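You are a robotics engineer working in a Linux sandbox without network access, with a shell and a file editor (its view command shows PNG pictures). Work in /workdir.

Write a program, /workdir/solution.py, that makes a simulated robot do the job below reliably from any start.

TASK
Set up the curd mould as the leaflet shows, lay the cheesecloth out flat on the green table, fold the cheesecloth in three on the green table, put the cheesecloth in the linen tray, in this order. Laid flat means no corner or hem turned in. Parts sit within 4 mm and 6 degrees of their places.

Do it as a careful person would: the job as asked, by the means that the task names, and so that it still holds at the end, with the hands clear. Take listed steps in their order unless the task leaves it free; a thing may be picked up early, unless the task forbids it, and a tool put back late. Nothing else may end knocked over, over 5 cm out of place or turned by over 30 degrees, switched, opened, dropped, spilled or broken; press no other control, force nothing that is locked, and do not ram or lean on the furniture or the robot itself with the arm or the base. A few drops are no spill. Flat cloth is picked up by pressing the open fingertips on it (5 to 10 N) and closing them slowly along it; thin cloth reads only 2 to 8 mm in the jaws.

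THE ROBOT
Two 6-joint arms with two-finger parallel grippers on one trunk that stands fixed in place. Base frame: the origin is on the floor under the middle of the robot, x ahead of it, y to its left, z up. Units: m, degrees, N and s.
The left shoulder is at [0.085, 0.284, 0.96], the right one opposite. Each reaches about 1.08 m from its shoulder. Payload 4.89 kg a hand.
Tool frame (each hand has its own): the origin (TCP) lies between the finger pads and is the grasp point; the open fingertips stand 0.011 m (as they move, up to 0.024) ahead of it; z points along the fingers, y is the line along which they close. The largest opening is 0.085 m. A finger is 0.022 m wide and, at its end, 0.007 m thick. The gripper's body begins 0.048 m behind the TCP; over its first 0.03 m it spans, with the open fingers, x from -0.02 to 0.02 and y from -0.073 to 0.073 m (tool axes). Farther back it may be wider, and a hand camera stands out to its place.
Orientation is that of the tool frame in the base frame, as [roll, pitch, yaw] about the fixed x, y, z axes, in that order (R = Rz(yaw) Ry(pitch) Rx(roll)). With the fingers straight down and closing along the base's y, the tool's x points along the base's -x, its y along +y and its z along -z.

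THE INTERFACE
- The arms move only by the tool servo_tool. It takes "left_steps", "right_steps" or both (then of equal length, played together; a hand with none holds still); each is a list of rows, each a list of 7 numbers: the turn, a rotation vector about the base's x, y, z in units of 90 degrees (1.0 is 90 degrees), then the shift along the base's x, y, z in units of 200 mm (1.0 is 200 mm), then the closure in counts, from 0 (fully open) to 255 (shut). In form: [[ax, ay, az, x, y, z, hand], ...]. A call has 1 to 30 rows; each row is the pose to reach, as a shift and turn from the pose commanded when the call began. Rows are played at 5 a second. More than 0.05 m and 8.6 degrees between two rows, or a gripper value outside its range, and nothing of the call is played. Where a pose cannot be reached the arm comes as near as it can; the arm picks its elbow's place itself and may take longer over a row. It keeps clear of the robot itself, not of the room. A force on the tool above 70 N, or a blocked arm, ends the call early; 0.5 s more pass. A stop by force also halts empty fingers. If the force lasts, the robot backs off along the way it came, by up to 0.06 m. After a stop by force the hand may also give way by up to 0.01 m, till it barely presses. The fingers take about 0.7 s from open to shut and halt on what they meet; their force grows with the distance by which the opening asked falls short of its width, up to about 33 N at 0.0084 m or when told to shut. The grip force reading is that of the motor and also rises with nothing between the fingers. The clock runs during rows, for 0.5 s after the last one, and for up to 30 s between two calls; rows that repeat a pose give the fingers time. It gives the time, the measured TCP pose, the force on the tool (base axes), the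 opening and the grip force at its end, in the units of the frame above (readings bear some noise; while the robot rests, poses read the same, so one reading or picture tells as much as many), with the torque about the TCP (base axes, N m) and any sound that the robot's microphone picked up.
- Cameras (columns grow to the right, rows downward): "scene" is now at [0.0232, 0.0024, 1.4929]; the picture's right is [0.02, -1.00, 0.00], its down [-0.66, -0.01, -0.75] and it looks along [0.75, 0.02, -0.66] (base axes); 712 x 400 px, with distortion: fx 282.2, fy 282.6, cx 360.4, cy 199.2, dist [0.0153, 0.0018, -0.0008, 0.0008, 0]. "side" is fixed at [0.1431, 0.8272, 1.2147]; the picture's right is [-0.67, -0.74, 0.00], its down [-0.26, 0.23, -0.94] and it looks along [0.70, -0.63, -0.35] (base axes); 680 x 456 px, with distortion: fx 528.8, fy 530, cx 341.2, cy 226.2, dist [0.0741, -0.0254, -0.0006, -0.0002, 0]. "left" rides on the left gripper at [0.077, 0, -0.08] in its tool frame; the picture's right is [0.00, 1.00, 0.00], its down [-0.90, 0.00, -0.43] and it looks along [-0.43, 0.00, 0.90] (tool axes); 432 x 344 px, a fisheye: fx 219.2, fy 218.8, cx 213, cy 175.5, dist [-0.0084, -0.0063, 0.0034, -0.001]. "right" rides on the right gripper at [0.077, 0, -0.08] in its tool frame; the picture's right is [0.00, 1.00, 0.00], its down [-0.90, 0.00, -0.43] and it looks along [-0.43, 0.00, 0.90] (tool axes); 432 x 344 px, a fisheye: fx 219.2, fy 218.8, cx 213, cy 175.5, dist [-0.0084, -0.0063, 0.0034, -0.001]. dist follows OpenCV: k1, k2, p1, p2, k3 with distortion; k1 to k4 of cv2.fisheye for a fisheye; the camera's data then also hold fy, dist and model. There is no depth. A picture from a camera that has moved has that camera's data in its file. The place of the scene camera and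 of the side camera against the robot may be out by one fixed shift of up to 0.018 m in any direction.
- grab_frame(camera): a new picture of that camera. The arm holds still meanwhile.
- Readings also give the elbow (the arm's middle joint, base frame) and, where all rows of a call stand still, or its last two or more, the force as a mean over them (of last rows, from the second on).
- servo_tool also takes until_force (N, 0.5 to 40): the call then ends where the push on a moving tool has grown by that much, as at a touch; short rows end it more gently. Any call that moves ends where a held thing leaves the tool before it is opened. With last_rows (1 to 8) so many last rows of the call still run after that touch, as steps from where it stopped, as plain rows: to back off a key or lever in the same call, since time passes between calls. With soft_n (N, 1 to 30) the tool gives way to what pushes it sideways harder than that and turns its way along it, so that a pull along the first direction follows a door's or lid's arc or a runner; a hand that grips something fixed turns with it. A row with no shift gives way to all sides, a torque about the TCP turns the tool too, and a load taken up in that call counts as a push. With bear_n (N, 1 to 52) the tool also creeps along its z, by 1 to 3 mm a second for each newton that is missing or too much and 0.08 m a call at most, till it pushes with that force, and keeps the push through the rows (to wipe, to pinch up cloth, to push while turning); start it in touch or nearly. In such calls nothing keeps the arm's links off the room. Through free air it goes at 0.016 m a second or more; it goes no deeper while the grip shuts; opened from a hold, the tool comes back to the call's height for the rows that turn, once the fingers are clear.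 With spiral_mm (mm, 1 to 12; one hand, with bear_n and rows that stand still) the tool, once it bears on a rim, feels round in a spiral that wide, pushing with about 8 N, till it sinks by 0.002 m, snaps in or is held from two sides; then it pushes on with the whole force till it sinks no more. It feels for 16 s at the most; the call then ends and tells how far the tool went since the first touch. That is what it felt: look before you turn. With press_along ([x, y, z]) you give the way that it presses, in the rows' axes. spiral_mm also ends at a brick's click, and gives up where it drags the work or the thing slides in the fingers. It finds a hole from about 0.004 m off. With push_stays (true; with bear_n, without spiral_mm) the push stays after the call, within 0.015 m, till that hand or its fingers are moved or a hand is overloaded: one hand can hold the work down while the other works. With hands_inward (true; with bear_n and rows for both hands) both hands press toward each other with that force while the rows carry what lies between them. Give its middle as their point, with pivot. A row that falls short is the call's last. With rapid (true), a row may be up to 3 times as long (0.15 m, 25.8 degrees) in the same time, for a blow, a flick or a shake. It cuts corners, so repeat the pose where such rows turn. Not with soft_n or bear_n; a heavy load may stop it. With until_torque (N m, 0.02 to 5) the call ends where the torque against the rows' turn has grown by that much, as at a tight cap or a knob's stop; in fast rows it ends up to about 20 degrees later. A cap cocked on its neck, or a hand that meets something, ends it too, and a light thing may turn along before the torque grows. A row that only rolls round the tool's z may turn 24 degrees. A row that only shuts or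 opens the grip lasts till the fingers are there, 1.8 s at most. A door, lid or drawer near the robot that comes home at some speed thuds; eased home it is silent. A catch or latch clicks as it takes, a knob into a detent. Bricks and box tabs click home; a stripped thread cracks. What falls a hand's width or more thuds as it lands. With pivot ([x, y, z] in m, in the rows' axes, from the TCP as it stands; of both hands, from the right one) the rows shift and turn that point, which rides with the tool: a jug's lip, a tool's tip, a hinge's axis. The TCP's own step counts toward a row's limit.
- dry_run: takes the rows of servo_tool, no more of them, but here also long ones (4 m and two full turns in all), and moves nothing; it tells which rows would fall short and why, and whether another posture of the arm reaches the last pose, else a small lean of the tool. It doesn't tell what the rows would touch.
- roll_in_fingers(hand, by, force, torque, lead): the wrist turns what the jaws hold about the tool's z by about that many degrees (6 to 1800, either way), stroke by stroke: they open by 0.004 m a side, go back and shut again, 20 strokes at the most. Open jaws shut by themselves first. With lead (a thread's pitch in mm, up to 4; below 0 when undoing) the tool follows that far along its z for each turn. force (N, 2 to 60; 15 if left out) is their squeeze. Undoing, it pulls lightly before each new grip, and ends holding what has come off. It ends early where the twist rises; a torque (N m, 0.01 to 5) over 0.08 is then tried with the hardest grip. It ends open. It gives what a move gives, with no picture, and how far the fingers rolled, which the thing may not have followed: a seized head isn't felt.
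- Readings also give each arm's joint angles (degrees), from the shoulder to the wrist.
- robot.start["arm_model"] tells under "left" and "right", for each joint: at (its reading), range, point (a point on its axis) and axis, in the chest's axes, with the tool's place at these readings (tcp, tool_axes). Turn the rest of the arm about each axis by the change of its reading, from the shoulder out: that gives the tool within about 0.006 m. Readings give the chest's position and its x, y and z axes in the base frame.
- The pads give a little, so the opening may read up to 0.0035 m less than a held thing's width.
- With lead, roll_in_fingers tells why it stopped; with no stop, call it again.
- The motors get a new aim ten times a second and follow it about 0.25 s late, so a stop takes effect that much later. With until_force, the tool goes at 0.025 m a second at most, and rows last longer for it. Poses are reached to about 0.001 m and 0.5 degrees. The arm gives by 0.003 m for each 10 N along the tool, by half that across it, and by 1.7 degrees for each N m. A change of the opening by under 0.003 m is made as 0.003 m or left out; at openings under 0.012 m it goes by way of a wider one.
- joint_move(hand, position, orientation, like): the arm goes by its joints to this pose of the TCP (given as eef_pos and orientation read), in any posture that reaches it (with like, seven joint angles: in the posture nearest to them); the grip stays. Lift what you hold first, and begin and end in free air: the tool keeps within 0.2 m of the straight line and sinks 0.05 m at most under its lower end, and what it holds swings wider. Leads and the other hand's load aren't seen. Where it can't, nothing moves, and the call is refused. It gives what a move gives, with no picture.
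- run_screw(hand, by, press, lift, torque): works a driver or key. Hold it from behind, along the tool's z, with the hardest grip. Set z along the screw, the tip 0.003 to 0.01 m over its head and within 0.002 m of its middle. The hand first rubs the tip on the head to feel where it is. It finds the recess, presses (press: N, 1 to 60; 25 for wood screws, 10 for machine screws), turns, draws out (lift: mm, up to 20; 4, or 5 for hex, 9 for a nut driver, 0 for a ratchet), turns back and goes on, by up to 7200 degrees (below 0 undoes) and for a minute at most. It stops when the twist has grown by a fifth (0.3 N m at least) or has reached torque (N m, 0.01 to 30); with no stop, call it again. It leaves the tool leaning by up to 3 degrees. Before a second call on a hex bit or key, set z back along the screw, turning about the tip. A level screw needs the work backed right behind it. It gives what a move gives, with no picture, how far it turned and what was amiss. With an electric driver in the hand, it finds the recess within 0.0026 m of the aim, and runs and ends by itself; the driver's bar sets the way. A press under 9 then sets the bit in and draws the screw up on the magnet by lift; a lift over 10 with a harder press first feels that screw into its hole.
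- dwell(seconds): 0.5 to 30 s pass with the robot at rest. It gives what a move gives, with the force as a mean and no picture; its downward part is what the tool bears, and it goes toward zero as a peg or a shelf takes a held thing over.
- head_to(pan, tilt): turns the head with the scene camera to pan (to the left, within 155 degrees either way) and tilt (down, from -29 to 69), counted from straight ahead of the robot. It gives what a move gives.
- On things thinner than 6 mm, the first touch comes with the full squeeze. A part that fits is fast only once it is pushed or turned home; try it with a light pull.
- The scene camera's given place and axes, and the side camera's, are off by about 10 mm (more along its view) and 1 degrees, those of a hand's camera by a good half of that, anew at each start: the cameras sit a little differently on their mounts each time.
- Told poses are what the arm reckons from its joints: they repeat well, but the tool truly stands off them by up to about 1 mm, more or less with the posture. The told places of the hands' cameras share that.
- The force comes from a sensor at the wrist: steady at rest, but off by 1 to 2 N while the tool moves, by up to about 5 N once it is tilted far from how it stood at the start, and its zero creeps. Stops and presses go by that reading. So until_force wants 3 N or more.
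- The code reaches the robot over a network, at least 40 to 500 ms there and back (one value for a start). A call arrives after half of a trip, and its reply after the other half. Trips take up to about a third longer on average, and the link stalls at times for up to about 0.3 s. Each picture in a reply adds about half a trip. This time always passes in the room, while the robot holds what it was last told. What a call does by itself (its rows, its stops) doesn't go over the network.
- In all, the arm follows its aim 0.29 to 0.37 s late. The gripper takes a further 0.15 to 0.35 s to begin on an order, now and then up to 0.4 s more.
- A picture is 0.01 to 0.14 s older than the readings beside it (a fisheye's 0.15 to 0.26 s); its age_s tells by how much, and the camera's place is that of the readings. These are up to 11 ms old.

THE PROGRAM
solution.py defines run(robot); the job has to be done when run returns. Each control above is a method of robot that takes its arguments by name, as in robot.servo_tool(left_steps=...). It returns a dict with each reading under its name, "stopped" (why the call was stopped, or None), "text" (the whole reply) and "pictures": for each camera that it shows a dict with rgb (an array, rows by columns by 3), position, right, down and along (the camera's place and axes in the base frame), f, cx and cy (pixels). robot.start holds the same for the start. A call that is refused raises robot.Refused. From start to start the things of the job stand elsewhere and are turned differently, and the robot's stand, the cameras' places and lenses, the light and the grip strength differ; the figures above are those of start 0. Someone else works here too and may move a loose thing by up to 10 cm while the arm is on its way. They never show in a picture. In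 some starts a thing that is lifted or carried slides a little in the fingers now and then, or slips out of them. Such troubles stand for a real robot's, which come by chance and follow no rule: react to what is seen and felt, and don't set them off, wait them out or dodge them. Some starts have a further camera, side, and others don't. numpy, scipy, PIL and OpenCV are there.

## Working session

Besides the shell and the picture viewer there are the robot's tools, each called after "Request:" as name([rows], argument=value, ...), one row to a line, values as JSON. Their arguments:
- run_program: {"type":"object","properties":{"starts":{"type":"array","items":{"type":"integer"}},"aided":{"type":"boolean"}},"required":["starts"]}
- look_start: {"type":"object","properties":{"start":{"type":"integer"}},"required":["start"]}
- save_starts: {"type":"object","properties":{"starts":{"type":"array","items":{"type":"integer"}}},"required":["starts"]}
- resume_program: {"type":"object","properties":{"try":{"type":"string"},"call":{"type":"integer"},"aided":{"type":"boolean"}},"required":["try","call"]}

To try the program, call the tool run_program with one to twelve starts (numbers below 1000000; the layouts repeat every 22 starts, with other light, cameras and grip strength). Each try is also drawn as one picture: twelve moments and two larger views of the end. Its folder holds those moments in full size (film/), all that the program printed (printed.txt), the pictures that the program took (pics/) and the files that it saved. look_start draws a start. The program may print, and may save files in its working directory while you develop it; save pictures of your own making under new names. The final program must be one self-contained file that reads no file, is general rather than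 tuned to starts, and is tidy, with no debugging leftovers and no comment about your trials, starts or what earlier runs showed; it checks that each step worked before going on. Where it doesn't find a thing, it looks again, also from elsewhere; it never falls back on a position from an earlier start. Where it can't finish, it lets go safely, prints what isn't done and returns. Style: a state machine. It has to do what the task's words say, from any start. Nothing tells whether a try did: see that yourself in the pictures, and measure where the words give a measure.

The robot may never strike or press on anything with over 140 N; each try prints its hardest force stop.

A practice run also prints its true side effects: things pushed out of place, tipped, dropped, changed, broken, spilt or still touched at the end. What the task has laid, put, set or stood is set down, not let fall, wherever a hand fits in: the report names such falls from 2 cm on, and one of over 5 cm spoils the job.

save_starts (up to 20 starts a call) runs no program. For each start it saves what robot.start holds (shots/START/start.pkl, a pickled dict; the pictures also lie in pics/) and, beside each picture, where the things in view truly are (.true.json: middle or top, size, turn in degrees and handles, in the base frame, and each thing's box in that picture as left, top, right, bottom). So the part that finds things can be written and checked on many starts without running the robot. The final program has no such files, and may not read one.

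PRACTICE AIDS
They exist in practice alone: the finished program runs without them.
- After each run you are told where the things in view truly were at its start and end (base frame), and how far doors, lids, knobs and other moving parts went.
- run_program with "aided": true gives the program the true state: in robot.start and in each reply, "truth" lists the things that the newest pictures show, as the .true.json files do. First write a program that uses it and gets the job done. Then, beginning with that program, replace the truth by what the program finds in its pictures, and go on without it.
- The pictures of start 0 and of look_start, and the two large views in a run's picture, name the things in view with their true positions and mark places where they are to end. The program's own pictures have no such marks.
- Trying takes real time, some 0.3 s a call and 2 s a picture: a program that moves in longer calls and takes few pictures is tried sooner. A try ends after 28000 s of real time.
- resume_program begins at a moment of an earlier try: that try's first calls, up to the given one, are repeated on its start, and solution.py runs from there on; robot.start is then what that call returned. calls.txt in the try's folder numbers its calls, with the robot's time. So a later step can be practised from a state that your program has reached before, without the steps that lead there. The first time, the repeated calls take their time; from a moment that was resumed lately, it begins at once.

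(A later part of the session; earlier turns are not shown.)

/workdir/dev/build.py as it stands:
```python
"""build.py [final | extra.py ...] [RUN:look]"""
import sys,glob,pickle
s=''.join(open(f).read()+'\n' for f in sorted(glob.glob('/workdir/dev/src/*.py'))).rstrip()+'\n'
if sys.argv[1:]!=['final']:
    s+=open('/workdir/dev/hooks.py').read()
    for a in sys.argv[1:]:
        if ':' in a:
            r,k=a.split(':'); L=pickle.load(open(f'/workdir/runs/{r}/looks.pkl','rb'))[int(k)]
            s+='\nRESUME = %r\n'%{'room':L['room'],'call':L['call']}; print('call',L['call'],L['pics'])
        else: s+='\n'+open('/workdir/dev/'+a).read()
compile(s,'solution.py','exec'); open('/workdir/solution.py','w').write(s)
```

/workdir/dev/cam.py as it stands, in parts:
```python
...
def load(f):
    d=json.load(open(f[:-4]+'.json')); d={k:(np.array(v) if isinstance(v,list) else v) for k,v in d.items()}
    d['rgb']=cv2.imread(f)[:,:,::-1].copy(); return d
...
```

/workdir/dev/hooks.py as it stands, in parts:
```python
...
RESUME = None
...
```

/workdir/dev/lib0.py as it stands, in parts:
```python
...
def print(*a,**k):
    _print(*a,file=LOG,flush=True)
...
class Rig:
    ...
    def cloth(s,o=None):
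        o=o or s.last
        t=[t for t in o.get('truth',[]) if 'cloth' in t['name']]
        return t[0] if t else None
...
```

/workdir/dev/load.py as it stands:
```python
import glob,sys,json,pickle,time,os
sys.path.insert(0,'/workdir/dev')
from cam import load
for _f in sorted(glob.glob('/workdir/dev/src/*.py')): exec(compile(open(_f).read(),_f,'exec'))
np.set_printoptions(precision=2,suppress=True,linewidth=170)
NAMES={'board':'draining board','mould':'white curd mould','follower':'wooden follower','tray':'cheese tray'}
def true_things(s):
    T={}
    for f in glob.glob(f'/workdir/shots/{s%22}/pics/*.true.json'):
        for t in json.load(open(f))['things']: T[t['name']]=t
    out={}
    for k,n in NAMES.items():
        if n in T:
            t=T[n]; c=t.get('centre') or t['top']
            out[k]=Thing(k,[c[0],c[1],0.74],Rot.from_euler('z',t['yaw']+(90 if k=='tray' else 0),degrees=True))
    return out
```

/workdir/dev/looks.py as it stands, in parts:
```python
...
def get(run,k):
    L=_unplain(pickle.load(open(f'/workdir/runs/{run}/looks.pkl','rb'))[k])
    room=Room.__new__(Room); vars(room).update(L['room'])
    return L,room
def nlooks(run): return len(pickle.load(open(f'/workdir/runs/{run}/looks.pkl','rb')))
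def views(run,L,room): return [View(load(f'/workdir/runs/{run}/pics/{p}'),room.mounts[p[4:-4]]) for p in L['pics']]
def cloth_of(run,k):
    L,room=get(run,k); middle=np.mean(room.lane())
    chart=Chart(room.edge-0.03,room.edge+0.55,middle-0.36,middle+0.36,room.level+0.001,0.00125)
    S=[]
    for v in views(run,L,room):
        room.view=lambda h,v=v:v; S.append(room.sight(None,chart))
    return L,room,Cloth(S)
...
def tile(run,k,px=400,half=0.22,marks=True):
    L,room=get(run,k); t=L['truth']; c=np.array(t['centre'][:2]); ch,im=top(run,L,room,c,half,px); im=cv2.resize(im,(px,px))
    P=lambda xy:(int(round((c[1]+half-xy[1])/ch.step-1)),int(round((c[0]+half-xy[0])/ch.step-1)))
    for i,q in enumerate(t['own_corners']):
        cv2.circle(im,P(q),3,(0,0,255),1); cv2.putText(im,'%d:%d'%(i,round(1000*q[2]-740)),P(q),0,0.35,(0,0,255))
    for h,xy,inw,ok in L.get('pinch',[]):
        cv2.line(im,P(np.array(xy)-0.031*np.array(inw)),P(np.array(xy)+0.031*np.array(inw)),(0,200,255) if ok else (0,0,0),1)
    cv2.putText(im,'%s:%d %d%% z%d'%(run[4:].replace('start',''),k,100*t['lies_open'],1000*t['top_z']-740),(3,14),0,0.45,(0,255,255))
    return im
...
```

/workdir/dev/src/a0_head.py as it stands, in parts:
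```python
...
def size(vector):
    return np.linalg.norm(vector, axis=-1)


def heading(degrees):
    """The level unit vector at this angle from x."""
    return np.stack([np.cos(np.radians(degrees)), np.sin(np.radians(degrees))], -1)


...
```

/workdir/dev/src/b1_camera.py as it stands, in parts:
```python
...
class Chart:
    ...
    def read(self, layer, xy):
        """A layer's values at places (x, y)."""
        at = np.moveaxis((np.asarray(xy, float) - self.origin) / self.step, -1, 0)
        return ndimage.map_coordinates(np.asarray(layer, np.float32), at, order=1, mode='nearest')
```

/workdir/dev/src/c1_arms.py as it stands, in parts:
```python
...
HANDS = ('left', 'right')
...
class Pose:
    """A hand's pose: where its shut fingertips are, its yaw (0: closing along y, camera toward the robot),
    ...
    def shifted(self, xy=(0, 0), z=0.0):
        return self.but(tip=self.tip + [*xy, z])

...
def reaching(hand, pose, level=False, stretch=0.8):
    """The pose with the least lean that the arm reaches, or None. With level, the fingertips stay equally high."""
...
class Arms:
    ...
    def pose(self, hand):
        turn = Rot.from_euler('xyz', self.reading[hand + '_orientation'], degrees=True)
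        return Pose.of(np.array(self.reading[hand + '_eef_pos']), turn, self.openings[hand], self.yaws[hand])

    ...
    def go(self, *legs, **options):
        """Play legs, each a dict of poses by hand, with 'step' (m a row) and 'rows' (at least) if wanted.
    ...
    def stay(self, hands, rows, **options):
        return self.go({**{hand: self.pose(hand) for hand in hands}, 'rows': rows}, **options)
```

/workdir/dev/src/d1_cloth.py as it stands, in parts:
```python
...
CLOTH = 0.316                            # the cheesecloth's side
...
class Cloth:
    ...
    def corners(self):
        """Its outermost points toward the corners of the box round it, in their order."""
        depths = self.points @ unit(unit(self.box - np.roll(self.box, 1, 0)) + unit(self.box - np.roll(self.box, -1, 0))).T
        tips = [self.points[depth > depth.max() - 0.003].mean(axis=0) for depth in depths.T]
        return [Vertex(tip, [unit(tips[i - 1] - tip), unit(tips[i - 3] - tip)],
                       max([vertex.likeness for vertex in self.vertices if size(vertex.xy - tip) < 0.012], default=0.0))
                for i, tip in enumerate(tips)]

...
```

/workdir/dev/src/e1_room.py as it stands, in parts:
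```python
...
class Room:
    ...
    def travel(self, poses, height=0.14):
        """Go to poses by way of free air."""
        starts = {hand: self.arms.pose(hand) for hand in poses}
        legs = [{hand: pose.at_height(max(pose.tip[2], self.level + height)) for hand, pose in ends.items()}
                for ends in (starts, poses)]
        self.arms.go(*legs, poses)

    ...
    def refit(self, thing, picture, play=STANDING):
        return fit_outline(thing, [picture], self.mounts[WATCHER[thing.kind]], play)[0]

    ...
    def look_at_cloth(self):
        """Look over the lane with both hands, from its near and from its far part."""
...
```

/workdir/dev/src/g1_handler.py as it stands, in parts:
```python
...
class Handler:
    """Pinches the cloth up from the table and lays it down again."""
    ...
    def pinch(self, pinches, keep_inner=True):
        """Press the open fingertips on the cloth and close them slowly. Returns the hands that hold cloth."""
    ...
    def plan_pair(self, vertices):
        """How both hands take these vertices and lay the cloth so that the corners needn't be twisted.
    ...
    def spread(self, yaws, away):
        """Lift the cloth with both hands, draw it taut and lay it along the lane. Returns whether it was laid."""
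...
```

View /workdir/v/a.png

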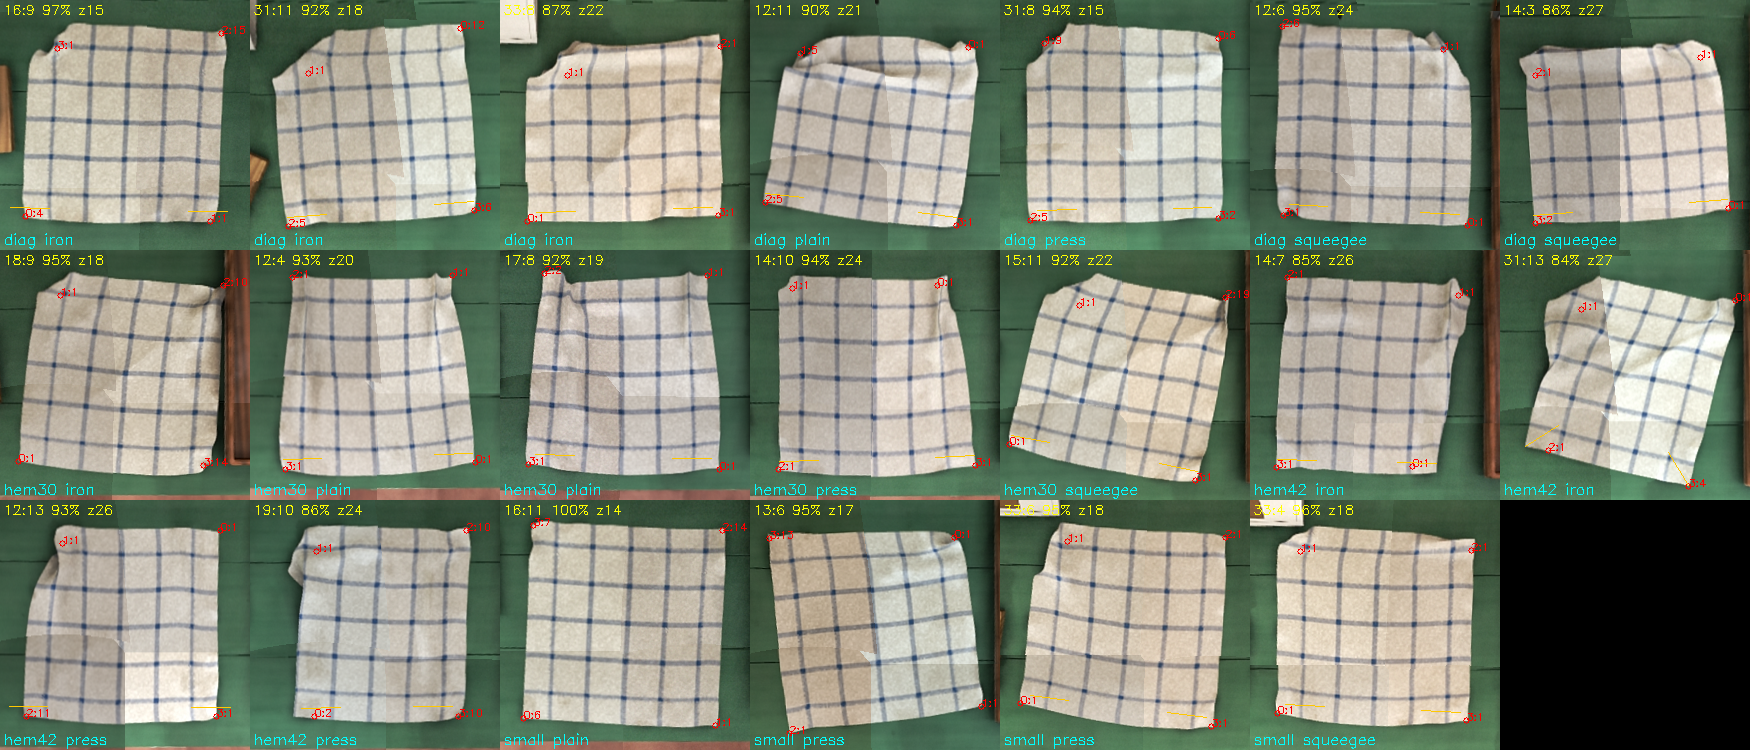

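```bash
cd /workdir && ls runs/024_start13/film runs/024_start17/film | tr '\n' ' '; ls runs/024_start13/pics | head -8 | tr '\n' ' '; grep -h "LOOK 1[0-3]" runs/024_start14/log.txt | cut -c1-60; sed -n '/LOOK 10/,/LOOK 11/p' runs/024_start14/log.txt | sed -e 's/F\[[^]]*\]//g'| cut -c1-150 | tail -14;  grep -h "LOOK" runs/024_start17/log.txt | tail -1 | cut -c1-60; python - <<'EOF'
import cv2,glob,numpy as np,pickle
def R(f,h=330):
    im=cv2.imread(f); return cv2.resize(im,(int(im.shape[1]*h/im.shape[0]),h))
def row(fs): 
    r=np.hstack([R(f) for f in fs]); return np.pad(r,((0,0),(0,max(0,1700-r.shape[1])),(0,0)))[:,:1700]
P=lambda r,k:['/workdir/runs/%s/pics/'%r+p for p in pickle.load(open('/workdir/runs/%s/looks.pkl'%r,'rb'))[k]['pics']]
a=sorted(glob.glob('/workdir/runs/024_start13/film/*'))[:1]+sorted(glob.glob('/workdir/shots/13/pics/*left.png'))+sorted(glob.glob('/workdir/shots/13/pics/*side.png'))
b=P('024_start14',11)[:1]+P('024_start14',11)[4:5]+P('024_start14',12)[4:6]
c=P('024_start17',-1)[4:5]+sorted(glob.glob('/workdir/runs/024_start17/film/*'))[8:10]
cv2.imwrite('/workdir/v/a.png',np.vstack([row(a),row(b),row(c)]))
EOF
```

```text
runs/024_start13/film: 00_0s.png 01_26s.png 02_71s.png 03_95s.png 04_126s.png 05_159s.png 06_222s.png 07_278s.png 08_354s.png 09_441s.png 10_610s.png 11_699s.png  runs/024_start17/film: 00_0s.png 01_30s.png 02_55s.png 03_87s.png 04_115s.png 05_149s.png 06_184s.png 07_238s.png 08_303s.png 09_400s.png 10_504s.png 11_624s.png 000_left.json 000_left.png 000_right.json 000_right.png 000_scene.json 000_scene.png 000_side.json 000_side.png    LOOK 10 315_left.png area 0.93 [0.322 0.316] flat False (
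   LOOK 11 338_left.png area 0.31 [0.171 0.367] flat False (
   LOOK 12 358_left.png area 0.10 [0.277 0.281] flat False (
#286 t=529 r=1860 n13  L [0.7472, 0.0534, 1.1434]  w0.0025 g6 R [0.7469, -0.1351, 1.143]  w0.0025 g6 
#287 t=530 r=1869 n18 until_force L [0.7471, 0.0614, 1.1442]  w0.0025 g7 R [0.747, -0.142, 1.144]  w0.0028 g6 stopped in row 5 (left hand): the force 
#288 t=537 r=1900 n28  L [0.6221, 0.0594, 0.7709]  w0.0025 g7 R [0.6222, -0.1399, 0.7706]  w0.0025 g5 
#289 t=538 r=1906 n1  L [0.6227, 0.0593, 0.7658]  w0.0025 g7 R [0.6222, -0.1405, 0.766]  w0.0025 g5 
#290 t=540 r=1913 n4 bear_n L [0.6225, 0.0593, 0.7658]  w0.0025 g7 R [0.6224, -0.1404, 0.7648]  w0.0025 g5 
#291 t=548 r=1949 n14 bear_n L [0.6224, 0.1184, 0.7678]  w0.0180 g0 R [0.6223, -0.2006, 0.7637]  w0.0177 g1 
#292 t=550 r=1954 n3  L [0.6217, 0.1188, 0.8564]  w0.0180 g0 R [0.6218, -0.2013, 0.8532]  w0.0177 g0 
   SPREAD True False {'left': np.float64(0.0), 'right': np.float64(0.0)}
TRIAL 11 hem30 iron N True
== check_cloth
#293 t=552 r=1966 n10  L [0.8855, 0.0707, 0.9336]  w0.0853 g0 R [0.8873, -0.15, 0.9331]  w0.0849 g0 
#296 t=555 r=1981 n7  L [0.7074, 0.0689, 0.9332]  w0.0853 g0 R [0.7068, -0.1511, 0.9333]  w0.0853 g0 
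#299 t=558 r=1996 n6  L [0.7766, 0.0695, 1.0538]  w0.0853 g0 R [0.7768, -0.1507, 1.0534]  w0.0853 g0 
   LOOK 11 338_left.png area 0.31 [0.171 0.367] flat False (0.23, 1.05, [[0.768, -0.073, 0.741], [0.743, 0.125, 0.772], [0.772, 0.11, 1.048], [0.758, 
   LOOK 10 309_left.png area 0.89 [0.302 0.319] flat False (
```

View /workdir/v/a.png

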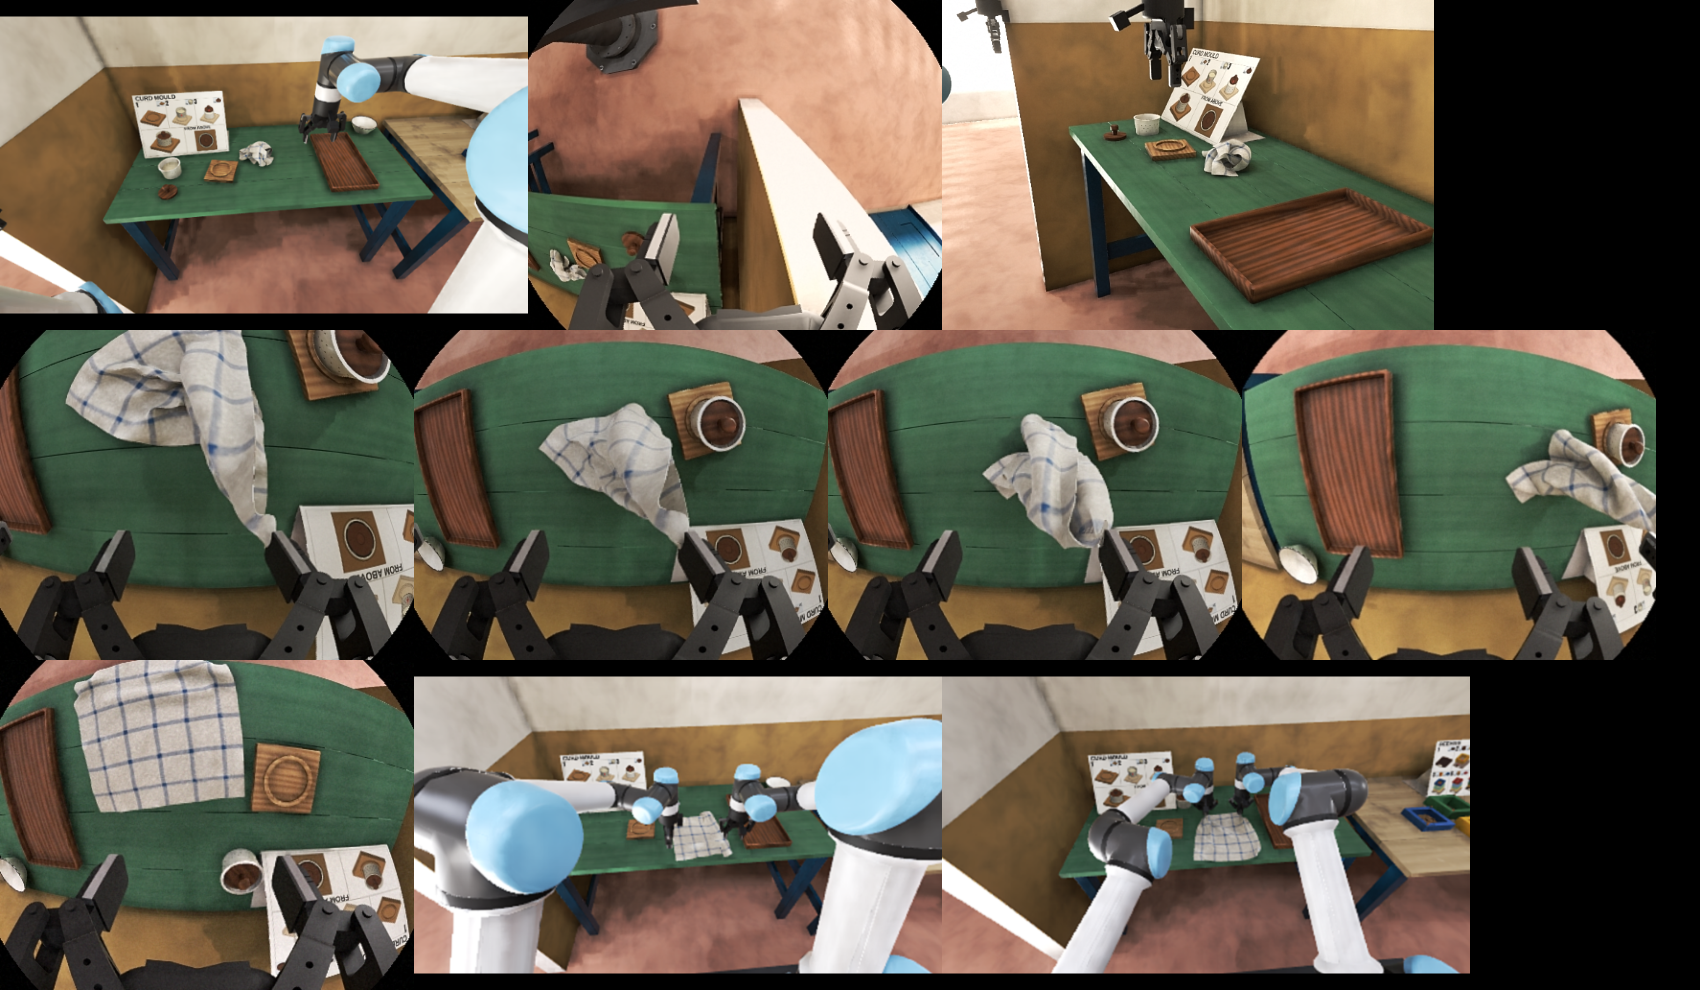

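```bash
cd /workdir && python - <<'EOF'
exec(open('/workdir/dev/looks.py').read().split("if __name__")[0])
run='024_start17'
for k in range(nlooks(run)):
    L,room=get(run,k); m=room.things['mould']; v=views(run,L,room)[4]
    print(k,round(room.refit(m,v.picture).seen,2),end='; ')
print()
for s in range(20):
    d=pickle.load(open(f'shots/{s}/start.pkl','rb')); t=true_things(s)
    print(s,d['left_eef_pos'],d['left_elbow'],d['right_eef_pos'], d['left_orientation'][2])
EOF
grep -n "LOOK\|PINCH\|TRIAL" runs/024_start17/log.txt | cut -c1-150 | head -16
```

```text
0 1.0; 1 0.28; 2 0.28; 3 0.31; 4 0.19; 5 0.25; 6 0.22; 7 0.22; 8 0.0; 9 0.36; 10 0.31; 
0 [0.6839, 0.4006, 1.0569] [0.1829, 0.436, 1.3671] [0.5525, -0.096, 1.0244] 180.0
1 [0.5714, 0.2005, 1.0353] [0.1197, 0.4029, 1.3801] [0.5299, -0.1829, 1.0077] 180.0
2 [0.6327, 0.3067, 1.0148] [0.1548, 0.416, 1.374] [0.5441, -0.1322, 1.0145] -180.0
3 [0.6532, 0.2978, 0.9998] [0.1801, 0.4151, 1.3679] [0.5273, -0.1896, 1.0783] 180.0
4 [0.5482, 0.4493, 1.0566] [0.051, 0.4099, 1.3851] [0.5513, -0.1013, 0.9829] -180.0
5 [0.5325, 0.2634, 1.0543] [0.0573, 0.4129, 1.3851] [0.6125, -0.1293, 1.0887] -180.0
6 [0.5238, 0.3045, 1.0858] [0.0317, 0.412, 1.3839] [0.5805, -0.1729, 1.0743] -180.0
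7 [0.6148, 0.2886, 1.0553] [0.1309, 0.413, 1.3789] [0.5314, -0.1779, 0.9824] -179.9
8 [0.4377, 0.4479, 1.0596] [-0.058, 0.3579, 1.3638] [0.609, -0.0893, 0.9851] -180.0
9 [0.6261, 0.3077, 1.0901] [0.133, 0.4157, 1.379] [0.6082, -0.2704, 1.0555] -180.0
10 [0.6299, 0.329, 1.0385] [0.142, 0.4188, 1.3769] [0.6795, -0.263, 0.994] -180.0
11 [0.3777, 0.6791, 0.994] [0.025, 0.3511, 1.378] [0.6118, -0.1083, 1.0696] 179.9
12 [0.5909, 0.2304, 1.0507] [0.124, 0.4061, 1.3799] [0.5211, -0.2062, 1.0082] 180.0
13 [0.3821, 0.6187, 1.021] [-0.0101, 0.3171, 1.3659] [0.6267, -0.2433, 1.0329] 179.9
14 [0.5453, 0.3616, 1.0437] [0.0519, 0.4122, 1.3851] [0.5548, -0.2123, 1.0302] -180.0
15 [0.3738, 0.6367, 1.0496] [-0.0072, 0.311, 1.3651] [0.6716, -0.1708, 1.0159] -179.9
16 [0.5079, 0.4244, 1.0133] [0.021, 0.3998, 1.383] [0.5472, -0.1224, 1.0538] 179.9
17 [0.5962, 0.2725, 1.0705] [0.113, 0.4121, 1.382] [0.5102, -0.2323, 1.0805] -180.0
18 [0.3876, 0.626, 0.9912] [0.0017, 0.334, 1.372] [0.6856, -0.2795, 0.9808] -180.0
19 [0.6494, 0.374, 1.0331] [0.156, 0.428, 1.374] [0.6451, -0.2137, 1.0799] -180.0
78:   LOOK 0 087_left.png area 0.20 [0.192 0.137] flat False (0.2, 0.804, [[0.779, -0.15, 0.741], [0.848, -0.217, 0.742], [0.791, -0.166, 0.78], [0.82
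86:   PINCH ['left', 'right'] left [ 0.852 -0.055] yaw -48 lean 4 (0.87,-0.03 h24 a76 l0.32) right [ 0.817 -0.204] yaw 80 lean 0 c1(0.84,-0.22 h4 a92 
99:   LOOK 1 115_left.png area 0.37 [0.305 0.168] flat False (0.4, 0.781, [[0.876, -0.088, 0.741], [0.909, -0.164, 0.743], [0.717, -0.11, 0.747], [0.6
108:   PINCH ['right'] left [ 0.85  -0.088] yaw 84 lean 16 c0(0.88,-0.08 h2 a87 l0.28) right [ 0.64  -0.203] yaw -56 lean 0 (0.62,-0.22 h16 a96 l0.49)
114:   LOOK 2 135_left.png area 0.36 [0.278 0.183] flat False (0.39, 0.78, [[0.872, -0.084, 0.745], [0.906, -0.17, 0.742], [0.708, -0.101, 0.749], [0.
122:   PINCH ['left', 'right'] left [ 0.843 -0.084] yaw 79 lean 16 c0(0.87,-0.08 h2 a52 l0.00) right [ 0.651 -0.206] yaw -59 lean 0 (0.63,-0.22 h4 a90
132:   LOOK 3 157_left.png area 0.53 [0.277 0.29 ] flat False (0.54, 0.777, [[0.95, -0.027, 0.741], [0.694, -0.069, 0.743], [0.854, -0.335, 0.741], [0
140:   PINCH ['left', 'right'] left [ 0.709 -0.095] yaw 17 lean 0 c1(0.69,-0.07 h2 a89 l0.96) right [ 0.906 -0.246] yaw 82 lean 0 (0.93,-0.26 h36 a106
150:   LOOK 4 179_left.png area 0.36 [0.281 0.211] flat False (0.35, 0.787, [[0.877, -0.135, 0.741], [0.924, -0.007, 0.753], [0.761, -0.191, 0.741], [
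158:   PINCH ['left', 'right'] left [ 0.785 -0.171] yaw -40 lean 8 c2(0.76,-0.19 h0 a92 l0.98) right [ 0.879 -0.304] yaw 56 lean 0 (0.90,-0.33 h14 a10
168:   LOOK 5 200_left.png area 0.69 [0.315 0.258] flat False (0.69, 0.764, [[0.872, -0.165, 0.754], [0.896, -0.044, 0.742], [0.589, -0.027, 0.741], [
176:   PINCH ['left', 'right'] left [ 0.601 -0.056] yaw 4 lean 0 c2(0.59,-0.03 h0 a86 l0.57) right [ 0.883 -0.071] yaw -5 lean 0 c1(0.89,-0.04 h0 a96 
186:   LOOK 6 221_left.png area 0.92 [0.308 0.317] flat False (0.92, 0.76, [[0.652, -0.279, 0.741], [0.957, -0.267, 0.741], [0.931, 0.034, 0.741], [0.
193:   PINCH ['left', 'right'] left [0.673 0.01 ] yaw 46 lean 0 c3(0.65,0.03 h0 a90 l0.80) right [ 0.677 -0.255] yaw -44 lean 0 c0(0.66,-0.28 h0 a89 l
202:TRIAL 7 diag press N True
207:   LOOK 7 245_left.png area 0.95 [0.318 0.309] flat False (0.96, 0.756, [[0.611, -0.246, 0.741], [0.879, -0.295, 0.741], [0.887, 0.01, 0.741], [0.
```

```bash
cd /workdir && sed -n 78,96p runs/024_start17/log.txt | cut -c1-215; python - <<'EOF'
import cv2,numpy as np
f=['runs/024_start17/pics/%s.png'%x for x in ('087_left','115_left')]+['runs/024_start17/film/05_149s.png']
import glob
f+=sorted(glob.glob('shots/13/pics/*left.png'))+sorted(glob.glob('shots/18/pics/*left.png'))
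R=lambda f:(lambda im:cv2.resize(im,(int(im.shape[1]*300/im.shape[0]),300)))(cv2.imread(f))
cv2.imwrite('v/a.png',np.hstack([R(x) for x in f[:3]]))
EOF
```

```text
   LOOK 0 087_left.png area 0.20 [0.192 0.137] flat False (0.2, 0.804, [[0.779, -0.15, 0.741], [0.848, -0.217, 0.742], [0.791, -0.166, 0.78], [0.823, -0.036, 0.741]]) (0.87,-0.03 h24 a76 l0.32) (0.88,-0.21 h32 a98 l
== spread
#79 t=121 r=245 n14  L [0.8513, -0.0541, 0.8341] F[-0.2, 0.7, 0.4] w0.0612 g0 R [0.8171, -0.2042, 0.8339] F[0.9, -0.2, 0.0] w0.0620 g0 
#80 t=123 r=251 n3  L [0.8502, -0.0537, 0.7758] F[-0.5, -0.2, 0.0] w0.0612 g0 R [0.8161, -0.2045, 0.7766] F[0.2, -0.4, 0.7] w0.0620 g0 
#81 t=124 r=262 n5 bear_n L [0.8498, -0.0537, 0.764] F[-0.2, 0.2, 0.7] w0.0612 g0 R [0.8162, -0.2044, 0.7635] F[-0.4, 0.0, 1.1] w0.0620 g0 
#82 t=126 r=272 n5 bear_n L [0.85, -0.0538, 0.7602] F[-0.8, 0.9, 6.8] w0.0616 g2 R [0.8164, -0.2041, 0.7595] F[0.0, -0.8, 6.1] w0.0624 g1 
#83 t=129 r=291 n10 bear_n L [0.8284, -0.0743, 0.766] F[2.1, 1.5, 6.7] w0.0024 g12 R [0.7861, -0.1994, 0.7655] F[-0.2, -1.3, 8.2] w0.0024 g9 
#84 t=130 r=301 n4  L [0.8275, -0.0743, 0.7867] F[0.3, -0.2, -0.3] w0.0024 g12 R [0.7856, -0.1993, 0.7851] F[0.2, -0.4, 0.2] w0.0024 g8 
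   PINCH ['left', 'right'] left [ 0.852 -0.055] yaw -48 lean 4 (0.87,-0.03 h24 a76 l0.32) right [ 0.817 -0.204] yaw 80 lean 0 c1(0.84,-0.22 h4 a92 l0.14)
#85 t=134 r=333 n15  L [0.7454, -0.0689, 1.1436] F[0.5, 0.0, -0.1] w0.0024 g12 R [0.7504, -0.2023, 1.1442] F[1.0, 0.0, -0.3] w0.0024 g9 
#86 t=140 r=368 n25 until_force L [0.75, 0.0283, 1.1437] F[-0.2, -1.1, -0.3] w0.0024 g12 R [0.75, -0.3014, 1.144] F[0.2, 0.8, 0.4] w0.0024 g8 
   SPREAD False True {'left': np.float64(-85.0), 'right': np.float64(85.00000000000006)}
#87 t=142 r=382 n5  R [0.7502, -0.3017, 1.2033] F[0.4, -0.8, 0.1] w0.0852 g0 
#88 t=146 r=397 n14  R [0.5597, -0.4005, 1.0447] F[1.1, 0.1, 0.3] w0.0852 g0 
#89 t=150 r=419 n14  L [0.9607, -0.0665, 1.211] F[0.2, 3.5, 2.7] w0.0024 g12 
#90 t=155 r=448 n24  L [0.6298, -0.1868, 0.7741] F[0.6, 0.2, 1.3] w0.0024 g11 
#91 t=158 r=453 n9  L [0.6173, -0.1866, 0.8641] F[0.1, 0.5, -0.6] w0.0548 g0 
== check_cloth
#92 t=161 r=460 n14  L [0.8853, -0.0245, 0.9321] F[0.2, 0.3, 0.1] w0.0852 g0 R [0.8891, -0.2466, 0.9334] F[0.7, -1.1, 1.0] w0.0852 g0 
```

View /workdir/v/a.png

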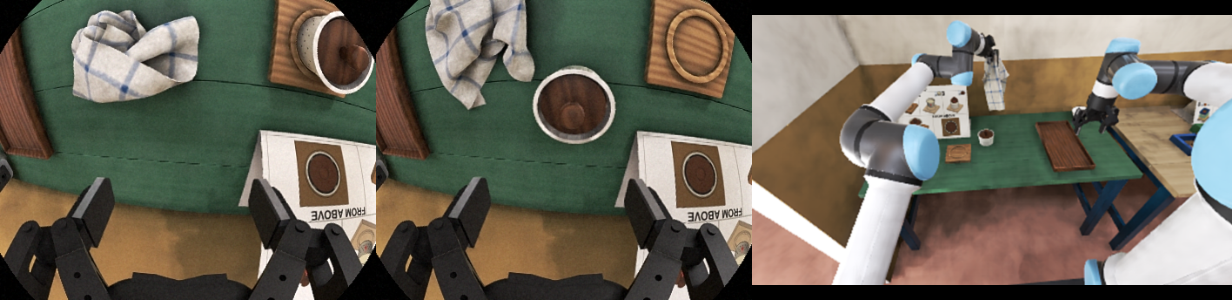

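```bash
cd /workdir && cat > dev/x2.py <<'EOF'
def main(job):
    job.arms.robot.grab_frame(camera='scene')
EOF
python dev/build.py x2.py; python dev/looks.py 024_start14:1 024_start22:1 024_start12:1 024_start18:2 024_start33:3 300 5; grep -n "refit\|found" runs/024_start17/log.txt | sed -n 2,7p
```

```text
24:   refit 036_left.png board err [0.4 1.3 0.2] tilt 0.0/0 seen 1.00
25:   refit 036_left.png mould err [ -78.2 -201.6   18.2] tilt 0.0/0 seen 0.22
28:   found 041_left.png mould err [1.2 0.9 0.2] tilt 0.0/0 seen 1.00
31:   refit 043_left.png mould err [42.8 27.   0.2] tilt 0.0/0 seen 0.88
34:   refit 045_left.png board err [0.1 1.5 0.2] tilt 0.0/0 seen 1.00
35:   refit 045_left.png mould err [  -7.1 -155.3   18.2] tilt 0.0/0 seen 0.25
```

Request:
resume_program(try="024_start17", call=84)

```text
start 17: the program ran to its end; ended at 130 s after 1 calls; force stops 0; side effects: yd cheese cloth is still touched; picture: runs/025_start17/film.png
truly, at the start (base frame, m): draining board middle [0.798, 0.134, 0.753], turned -90.0 degrees; white curd mould middle [0.865, 0.333, 0.769], turned -95.0 degrees; wooden follower middle [0.74, 0.416, 0.762], turned 6.0 degrees; cheesecloth middle [0.833, -0.132, 0.764], its own corners [[0.779, -0.15, 0.741], [0.848, -0.217, 0.742], [0.791, -0.166, 0.78], [0.823, -0.036, 0.741]], 20% lying open; green table top [0.875, -0.1, 0.74], turned -90.0 degrees; cheese tray top [0.825, -0.45, 0.746], turned -90.0 degrees
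truly, at the end (base frame, m): draining board middle [0.798, 0.134, 0.753], turned -90.0 degrees; white curd mould middle [0.797, 0.135, 0.787], turned -96.0 degrees; wooden follower middle [0.798, 0.136, 0.818], turned 6.0 degrees; cheesecloth middle [0.827, -0.135, 0.764], its own corners [[0.765, -0.156, 0.741], [0.785, -0.203, 0.761], [0.803, -0.158, 0.79], [0.807, -0.037, 0.741]], 19% lying open; green table top [0.875, -0.1, 0.74], turned -90.0 degrees; cheese tray top [0.825, -0.45, 0.746], turned -90.0 degrees; linen tray middle [0.825, -0.45, 0.755], turned -90.0 degrees; leaflet middle [1.04, 0.282, 0.873], turned -90.0 degrees
| done 0 real 236
```

Request:
resume_program(try="024_start17", call=88)

```text
start 17: the program ran to its end; ended at 146 s after 1 calls; force stops 0; side effects: yd cheese cloth is still touched; picture: runs/026_start17/film.png
truly, at the start (base frame, m): draining board middle [0.798, 0.134, 0.753], turned -90.0 degrees; white curd mould middle [0.865, 0.333, 0.769], turned -95.0 degrees; wooden follower middle [0.74, 0.416, 0.762], turned 6.0 degrees; cheesecloth middle [0.833, -0.132, 0.764], its own corners [[0.779, -0.15, 0.741], [0.848, -0.217, 0.742], [0.791, -0.166, 0.78], [0.823, -0.036, 0.741]], 20% lying open; green table top [0.875, -0.1, 0.74], turned -90.0 degrees; cheese tray top [0.825, -0.45, 0.746], turned -90.0 degrees
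truly, at the end (base frame, m): draining board middle [0.798, 0.134, 0.753], turned -90.0 degrees; white curd mould middle [0.797, 0.135, 0.787], turned -96.0 degrees; wooden follower middle [0.798, 0.136, 0.818], turned 6.0 degrees; cheesecloth middle [0.751, 0.034, 0.972], its own corners [[0.765, 0.066, 0.831], [0.771, 0.1, 0.81], [0.712, 0.011, 0.979], [0.787, 0.065, 1.085]], 14% lying open; green table top [0.875, -0.1, 0.74], turned -90.0 degrees; cheese tray top [0.825, -0.45, 0.746], turned -90.0 degrees; linen tray middle [0.825, -0.45, 0.755], turned -90.0 degrees
| done 0 real 84
```

View /workdir/v/a.png

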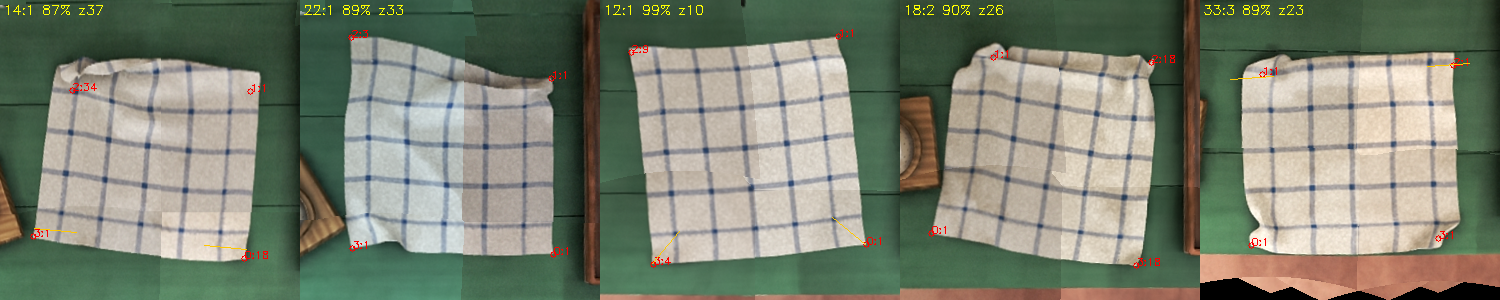

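```bash
cd /workdir && cat > dev/x4.py <<'EOF'
Handler.LAYS[False] = [(0.43, 0.34), (0.41, 0.25), (0.35, 0.19), (0.22, 0.11), (0.06, 0.04), (-0.005, 0.02), (-0.012, 0.004)]
def pair(job, far):
    cs = sorted(job.cloth.corners(), key=lambda c: c.xy[0]); cs = cs[2:] if far else cs[:2]
    return dict(zip(HANDS, sorted(cs, key=lambda c: -c.xy[1])))
def drag(job, far, shift, inset=0.045, n=3):
    room, arms = job.room, job.arms
    P = {h: reaching(h, Pose([*(c.xy + inset * 1.414 * c.inward), room.level], 0, opening=0.04), level=True) for h, c in pair(job, far).items()}
    room.travel({h: p.shifted(z=0.05) for h, p in P.items()})
    arms.go({h: p.shifted(z=0.006) for h, p in P.items()})
    opt = dict(bear_n=n, press_along=[0, 0, -1]); arms.stay(HANDS, 5, **opt)
    arms.go({**{h: arms.pose(h).shifted(shift) for h in HANDS}, 'step': 0.012}, **opt)
    arms.go({h: arms.pose(h).shifted(z=0.06) for h in HANDS})
def main(job):
    job.done = 1; H = job.handler
    job.cloth = job.room.look_at_cloth()
    pinches, yaws, away = H.plan_pair(pair(job, False))
    H.pinch(pinches); H.spread(yaws, away)
    job.cloth = job.room.look_at_cloth()
    far = np.mean([c.xy[0] for c in pair(job, True).values()])
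    drag(job, True, [job.room.edge + 0.35 - far, 0])
    job.cloth = job.room.look_at_cloth()
EOF
python dev/build.py x4.py 024_start14:1; python - <<'EOF'
import pickle
for r,k in (('024_start22',1),('024_start18',2),('024_start12',1)): print(r,pickle.load(open(f'/workdir/runs/{r}/looks.pkl','rb'))[k]['call'])
EOF
```

```text
call 89 ['103_left.png', '104_right.png', '107_left.png', '108_right.png', '110_left.png', '111_right.png']
024_start22 89
024_start18 110
024_start12 89
```

```bash
cd /workdir && python - <<'EOF'
s=open('dev/build.py').read()
s=s.replace("""s+='\\nRESUME = %r\\n'%{'room':L['room'],'call':L['call']}; print('call',L['call'],L['pics'])""","""s+='\\nif START == %s: RESUME = %r\\n'%(r.split('start')[1],{'room':L['room'],'call':L['call']}); print(r,'call',L['call'])""")
open('dev/build.py','w').write(s)
EOF
python dev/build.py x4.py 024_start14:1 024_start22:1 024_start18:2
```

```text
024_start14 call 89
024_start22 call 89
024_start18 call 110
```

Request:
resume_program(try="024_start14", call=89, aided=true)

```text
start 14: the program ran to its end; ended at 222 s after 42 calls; force stops 0; side effects: none; picture: runs/027_start14/film.png
truly, at the start (base frame, m): draining board middle [0.721, 0.244, 0.753], turned 109.0 degrees; white curd mould middle [0.881, 0.366, 0.769], turned 167.0 degrees; wooden follower middle [0.658, 0.414, 0.762], turned 109.0 degrees; cheesecloth middle [0.857, 0.0, 0.759], its own corners [[0.801, -0.007, 0.741], [0.882, -0.084, 0.741], [0.875, 0.108, 0.746], [0.814, 0.073, 0.741]], 23% lying open; green table top [0.875, 0.0, 0.74], turned -90.0 degrees; cheese tray top [0.825, -0.35, 0.746], turned -90.0 degrees; linen tray middle [0.825, -0.35, 0.755], turned -90.0 degrees
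truly, at the end (base frame, m): draining board middle [0.721, 0.244, 0.753], turned 109.0 degrees; white curd mould middle [0.722, 0.245, 0.787], turned 168.0 degrees; wooden follower middle [0.722, 0.245, 0.818], turned 109.0 degrees; cheesecloth middle [0.77, -0.051, 0.741], its own corners [[0.616, -0.199, 0.741], [0.927, -0.206, 0.741], [0.929, 0.1, 0.743], [0.618, 0.105, 0.741]], 100% lying open; green table top [0.875, 0.0, 0.74], turned -90.0 degrees; cheese tray top [0.825, -0.35, 0.746], turned -90.0 degrees; linen tray middle [0.825, -0.35, 0.755], turned -90.0 degrees
87 [c3+ c0+] N 76 98 | done 1 real 539
```

Request:
resume_program(try="024_start22", call=89, aided=true)

```text
start 22: the program ran to its end; ended at 218 s after 43 calls; force stops 0; side effects: none; picture: runs/028_start22/film.png
truly, at the start (base frame, m): draining board middle [0.731, 0.243, 0.753], turned 31.0 degrees; white curd mould middle [0.887, 0.454, 0.769], turned -78.0 degrees; wooden follower middle [0.749, 0.444, 0.762], turned -129.0 degrees; cheesecloth middle [0.844, 0.016, 0.759], its own corners [[0.807, -0.012, 0.741], [0.858, -0.083, 0.742], [0.817, 0.095, 0.758], [0.823, 0.095, 0.741]], 19% lying open; green table top [0.875, 0.05, 0.74], turned -90.0 degrees; cheese tray top [0.825, -0.3, 0.746], turned -90.0 degrees; linen tray middle [0.825, -0.3, 0.755], turned -90.0 degrees
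truly, at the end (base frame, m): draining board middle [0.731, 0.243, 0.753], turned 31.0 degrees; white curd mould middle [0.732, 0.243, 0.787], turned -80.0 degrees; wooden follower middle [0.733, 0.243, 0.818], turned -129.0 degrees; cheesecloth middle [0.756, -0.031, 0.741], its own corners [[0.615, -0.19, 0.744], [0.923, -0.172, 0.755], [0.902, 0.138, 0.741], [0.594, 0.102, 0.741]], 100% lying open; green table top [0.875, 0.05, 0.74], turned -90.0 degrees; cheese tray top [0.825, -0.3, 0.746], turned -90.0 degrees; linen tray middle [0.825, -0.3, 0.755], turned -90.0 degrees
86 [c3+ c0+] N 79 99 | done 1 real 672
```

Request:
resume_program(try="024_start18", call=110, aided=true)

```text
start 18: the program ran to its end; ended at 253 s after 42 calls; force stops 0; side effects: none; picture: runs/029_start18/film.png
truly, at the start (base frame, m): draining board middle [0.783, 0.132, 0.753], turned 96.0 degrees; white curd mould middle [0.869, 0.338, 0.769], turned -97.0 degrees; wooden follower middle [0.742, 0.317, 0.762], turned -46.0 degrees; cheesecloth middle [0.873, -0.1, 0.764], its own corners [[0.84, -0.074, 0.741], [0.857, -0.18, 0.742], [0.776, -0.09, 0.741], [0.924, 0.001, 0.741]], 20% lying open; green table top [0.875, -0.05, 0.74], turned -90.0 degrees; cheese tray top [0.825, -0.4, 0.746], turned -90.0 degrees; linen tray middle [0.825, -0.4, 0.755], turned -90.0 degrees
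truly, at the end (base frame, m): draining board middle [0.783, 0.132, 0.753], turned 96.0 degrees; white curd mould middle [0.782, 0.133, 0.787], turned -98.0 degrees; wooden follower middle [0.782, 0.132, 0.818], turned -46.0 degrees; cheesecloth middle [0.768, -0.122, 0.741], its own corners [[0.614, 0.027, 0.744], [0.926, 0.033, 0.741], [0.93, -0.274, 0.746], [0.617, -0.27, 0.741]], 100% lying open; green table top [0.875, -0.05, 0.74], turned -90.0 degrees; cheese tray top [0.825, -0.4, 0.746], turned -90.0 degrees; linen tray middle [0.825, -0.4, 0.755], turned -90.0 degrees
90 [c0+ c3+] N 80 100 | done 1 real 711
```

```bash
cd /workdir; python dev/looks.py 027_start14: 028_start22: 029_start18: 280 6
```

```text
(no output)
```

View /workdir/v/a.png

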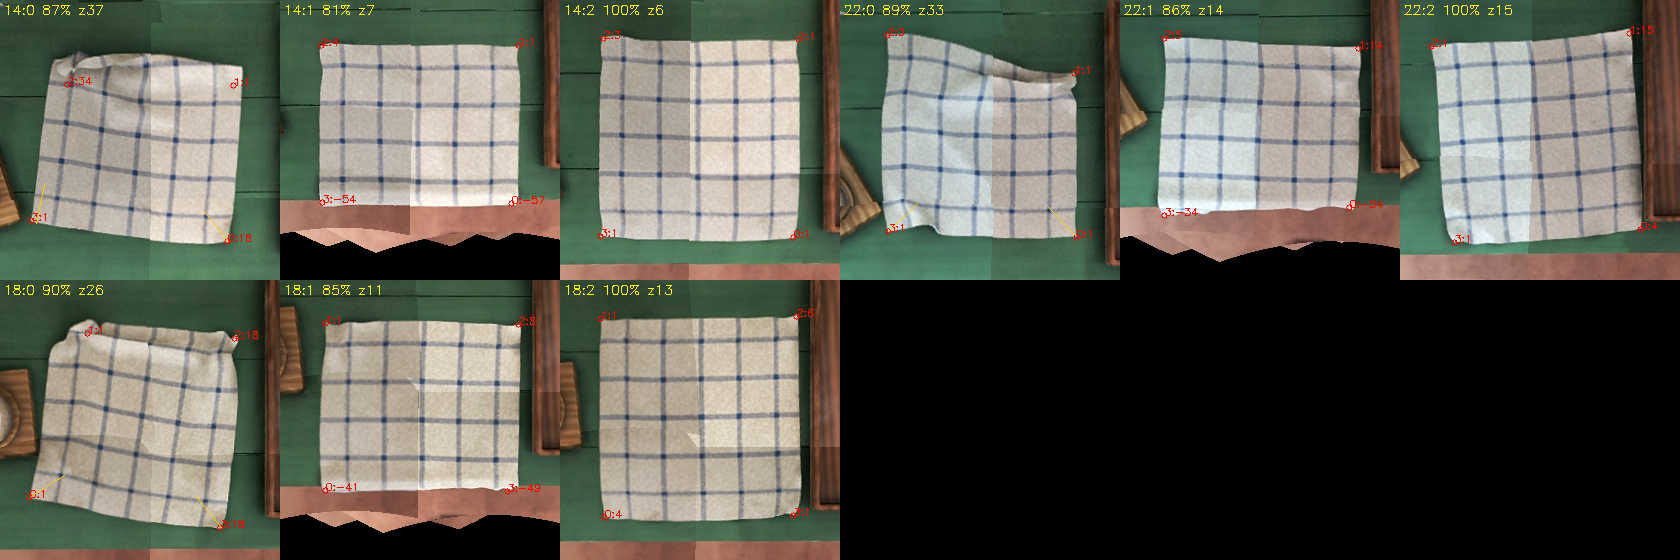

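```bash
cd /workdir && cat > dev/t_flat.py <<'EOF'
exec(open('/workdir/dev/looks.py').read().split("if __name__")[0])
out=[]
for d in sorted(glob.glob('runs/02[34789]_start*')):
    run=d[5:]
    for k,L in enumerate(pickle.load(open(d+'/looks.pkl','rb'))):
        if L['truth']['lies_open']<0.95: continue
        L,room,c=cloth_of(run,k); cs=c.corners(); P=np.array([q.xy for q in cs]); T=np.array(L['truth']['own_corners'])
        ang=[360*np.mean(c.chart.read(c.mask,q.xy+0.035*heading(np.arange(0,360,3)))) for q in cs]
        tc=[np.argmin(size(T[:,:2]-p)) for p in P]
        out.append((L['truth']['lies_open'],'%s:%d %.2f a%.2f side %.3f diag %.3f ang %s off %s z %s'%(run.replace('start',''),k,L['truth']['lies_open'],c.area/CLOTH**2,size(P-np.roll(P,1,0)).min(),size(P-np.roll(P,2,0)).min(),np.int32(ang),np.int32(1000*size(T[tc,:2]-P)),np.int32(1000*T[tc,2]-740))))
for _,o in sorted(out): print(o)
EOF
time python dev/t_flat.py
```

```text
023_1:3 0.95 a0.94 side 0.282 diag 0.396 ang [122 108 101 110] off [2 3 1 2] z [ 1  1 11  1]
024_12:6 0.95 a0.93 side 0.254 diag 0.375 ang [108 134 103 122] off [ 4 16  1  5] z [1 1 6 1]
024_13:6 0.95 a0.94 side 0.266 diag 0.404 ang [ 96 105 137  97] off [5 3 5 3] z [ 1  1  1 13]
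024_16:10 0.95 a0.94 side 0.284 diag 0.402 ang [103 104 114  91] off [20  2  1  2] z [-13  10   3  13]
024_18:9 0.95 a0.95 side 0.270 diag 0.384 ang [130  86 143 106] off [ 4  7 31  4] z [14 10  1  1]
024_19:9 0.95 a0.89 side 0.261 diag 0.382 ang [109 123 106 149] off [25 12  0  8] z [1 0 1 1]
024_33:6 0.95 a0.93 side 0.264 diag 0.403 ang [111 108 116 102] off [ 0  4 28  3] z [1 1 1 1]
023_0:3 0.96 a0.96 side 0.258 diag 0.397 ang [101 126  94 105] off [ 2 36  3  2] z [ 1  1 15  1]
023_2:4 0.96 a0.96 side 0.279 diag 0.405 ang [108 130 117 123] off [3 2 2 1] z [ 2  1  1 14]
024_12:3 0.96 a0.87 side 0.276 diag 0.405 ang [ 97 102 103 100] off [25 23  4  2] z [-7  1  1  1]
024_17:7 0.96 a0.95 side 0.268 diag 0.404 ang [123 107  99 106] off [33  2  2  2] z [1 1 1 1]
024_33:4 0.96 a0.94 side 0.268 diag 0.408 ang [109  94 130 102] off [ 0 14 31  1] z [1 1 1 1]
024_16:9 0.97 a0.97 side 0.268 diag 0.387 ang [116 102 159 112] off [ 2  5 28  0] z [ 1 15  1  4]
023_10:5 0.98 a0.98 side 0.276 diag 0.409 ang [ 97 144 119 104] off [ 3 16  4  2] z [1 1 1 1]
023_1:4 0.98 a0.98 side 0.288 diag 0.416 ang [105 130 114 117] off [4 1 3 2] z [ 1  7  1 12]
024_12:2 0.98 a0.88 side 0.280 diag 0.412 ang [ 97 105 106  92] off [24 29  4  1] z [-8  0  1  2]
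024_12:1 0.99 a0.97 side 0.301 diag 0.424 ang [ 96  96 110  88] off [1 3 5 3] z [4 1 1 9]
024_16:11 1.00 a1.00 side 0.306 diag 0.434 ang [108  96  96  97] off [2 3 2 0] z [ 1 14  7  6]
027_14:2 1.00 a0.98 side 0.300 diag 0.430 ang [113 102  96 102] off [3 4 2 3] z [1 1 3 1]
028_22:2 1.00 a0.99 side 0.296 diag 0.431 ang [123 110  94  98] off [4 2 6 3] z [ 1  4 15  1]
029_18:2 1.00 a1.00 side 0.299 diag 0.426 ang [106 121  91 104] off [1 5 2 4] z [4 1 6 1]
real	0m23.551s
user	0m18.727s
sys	0m1.536s
```

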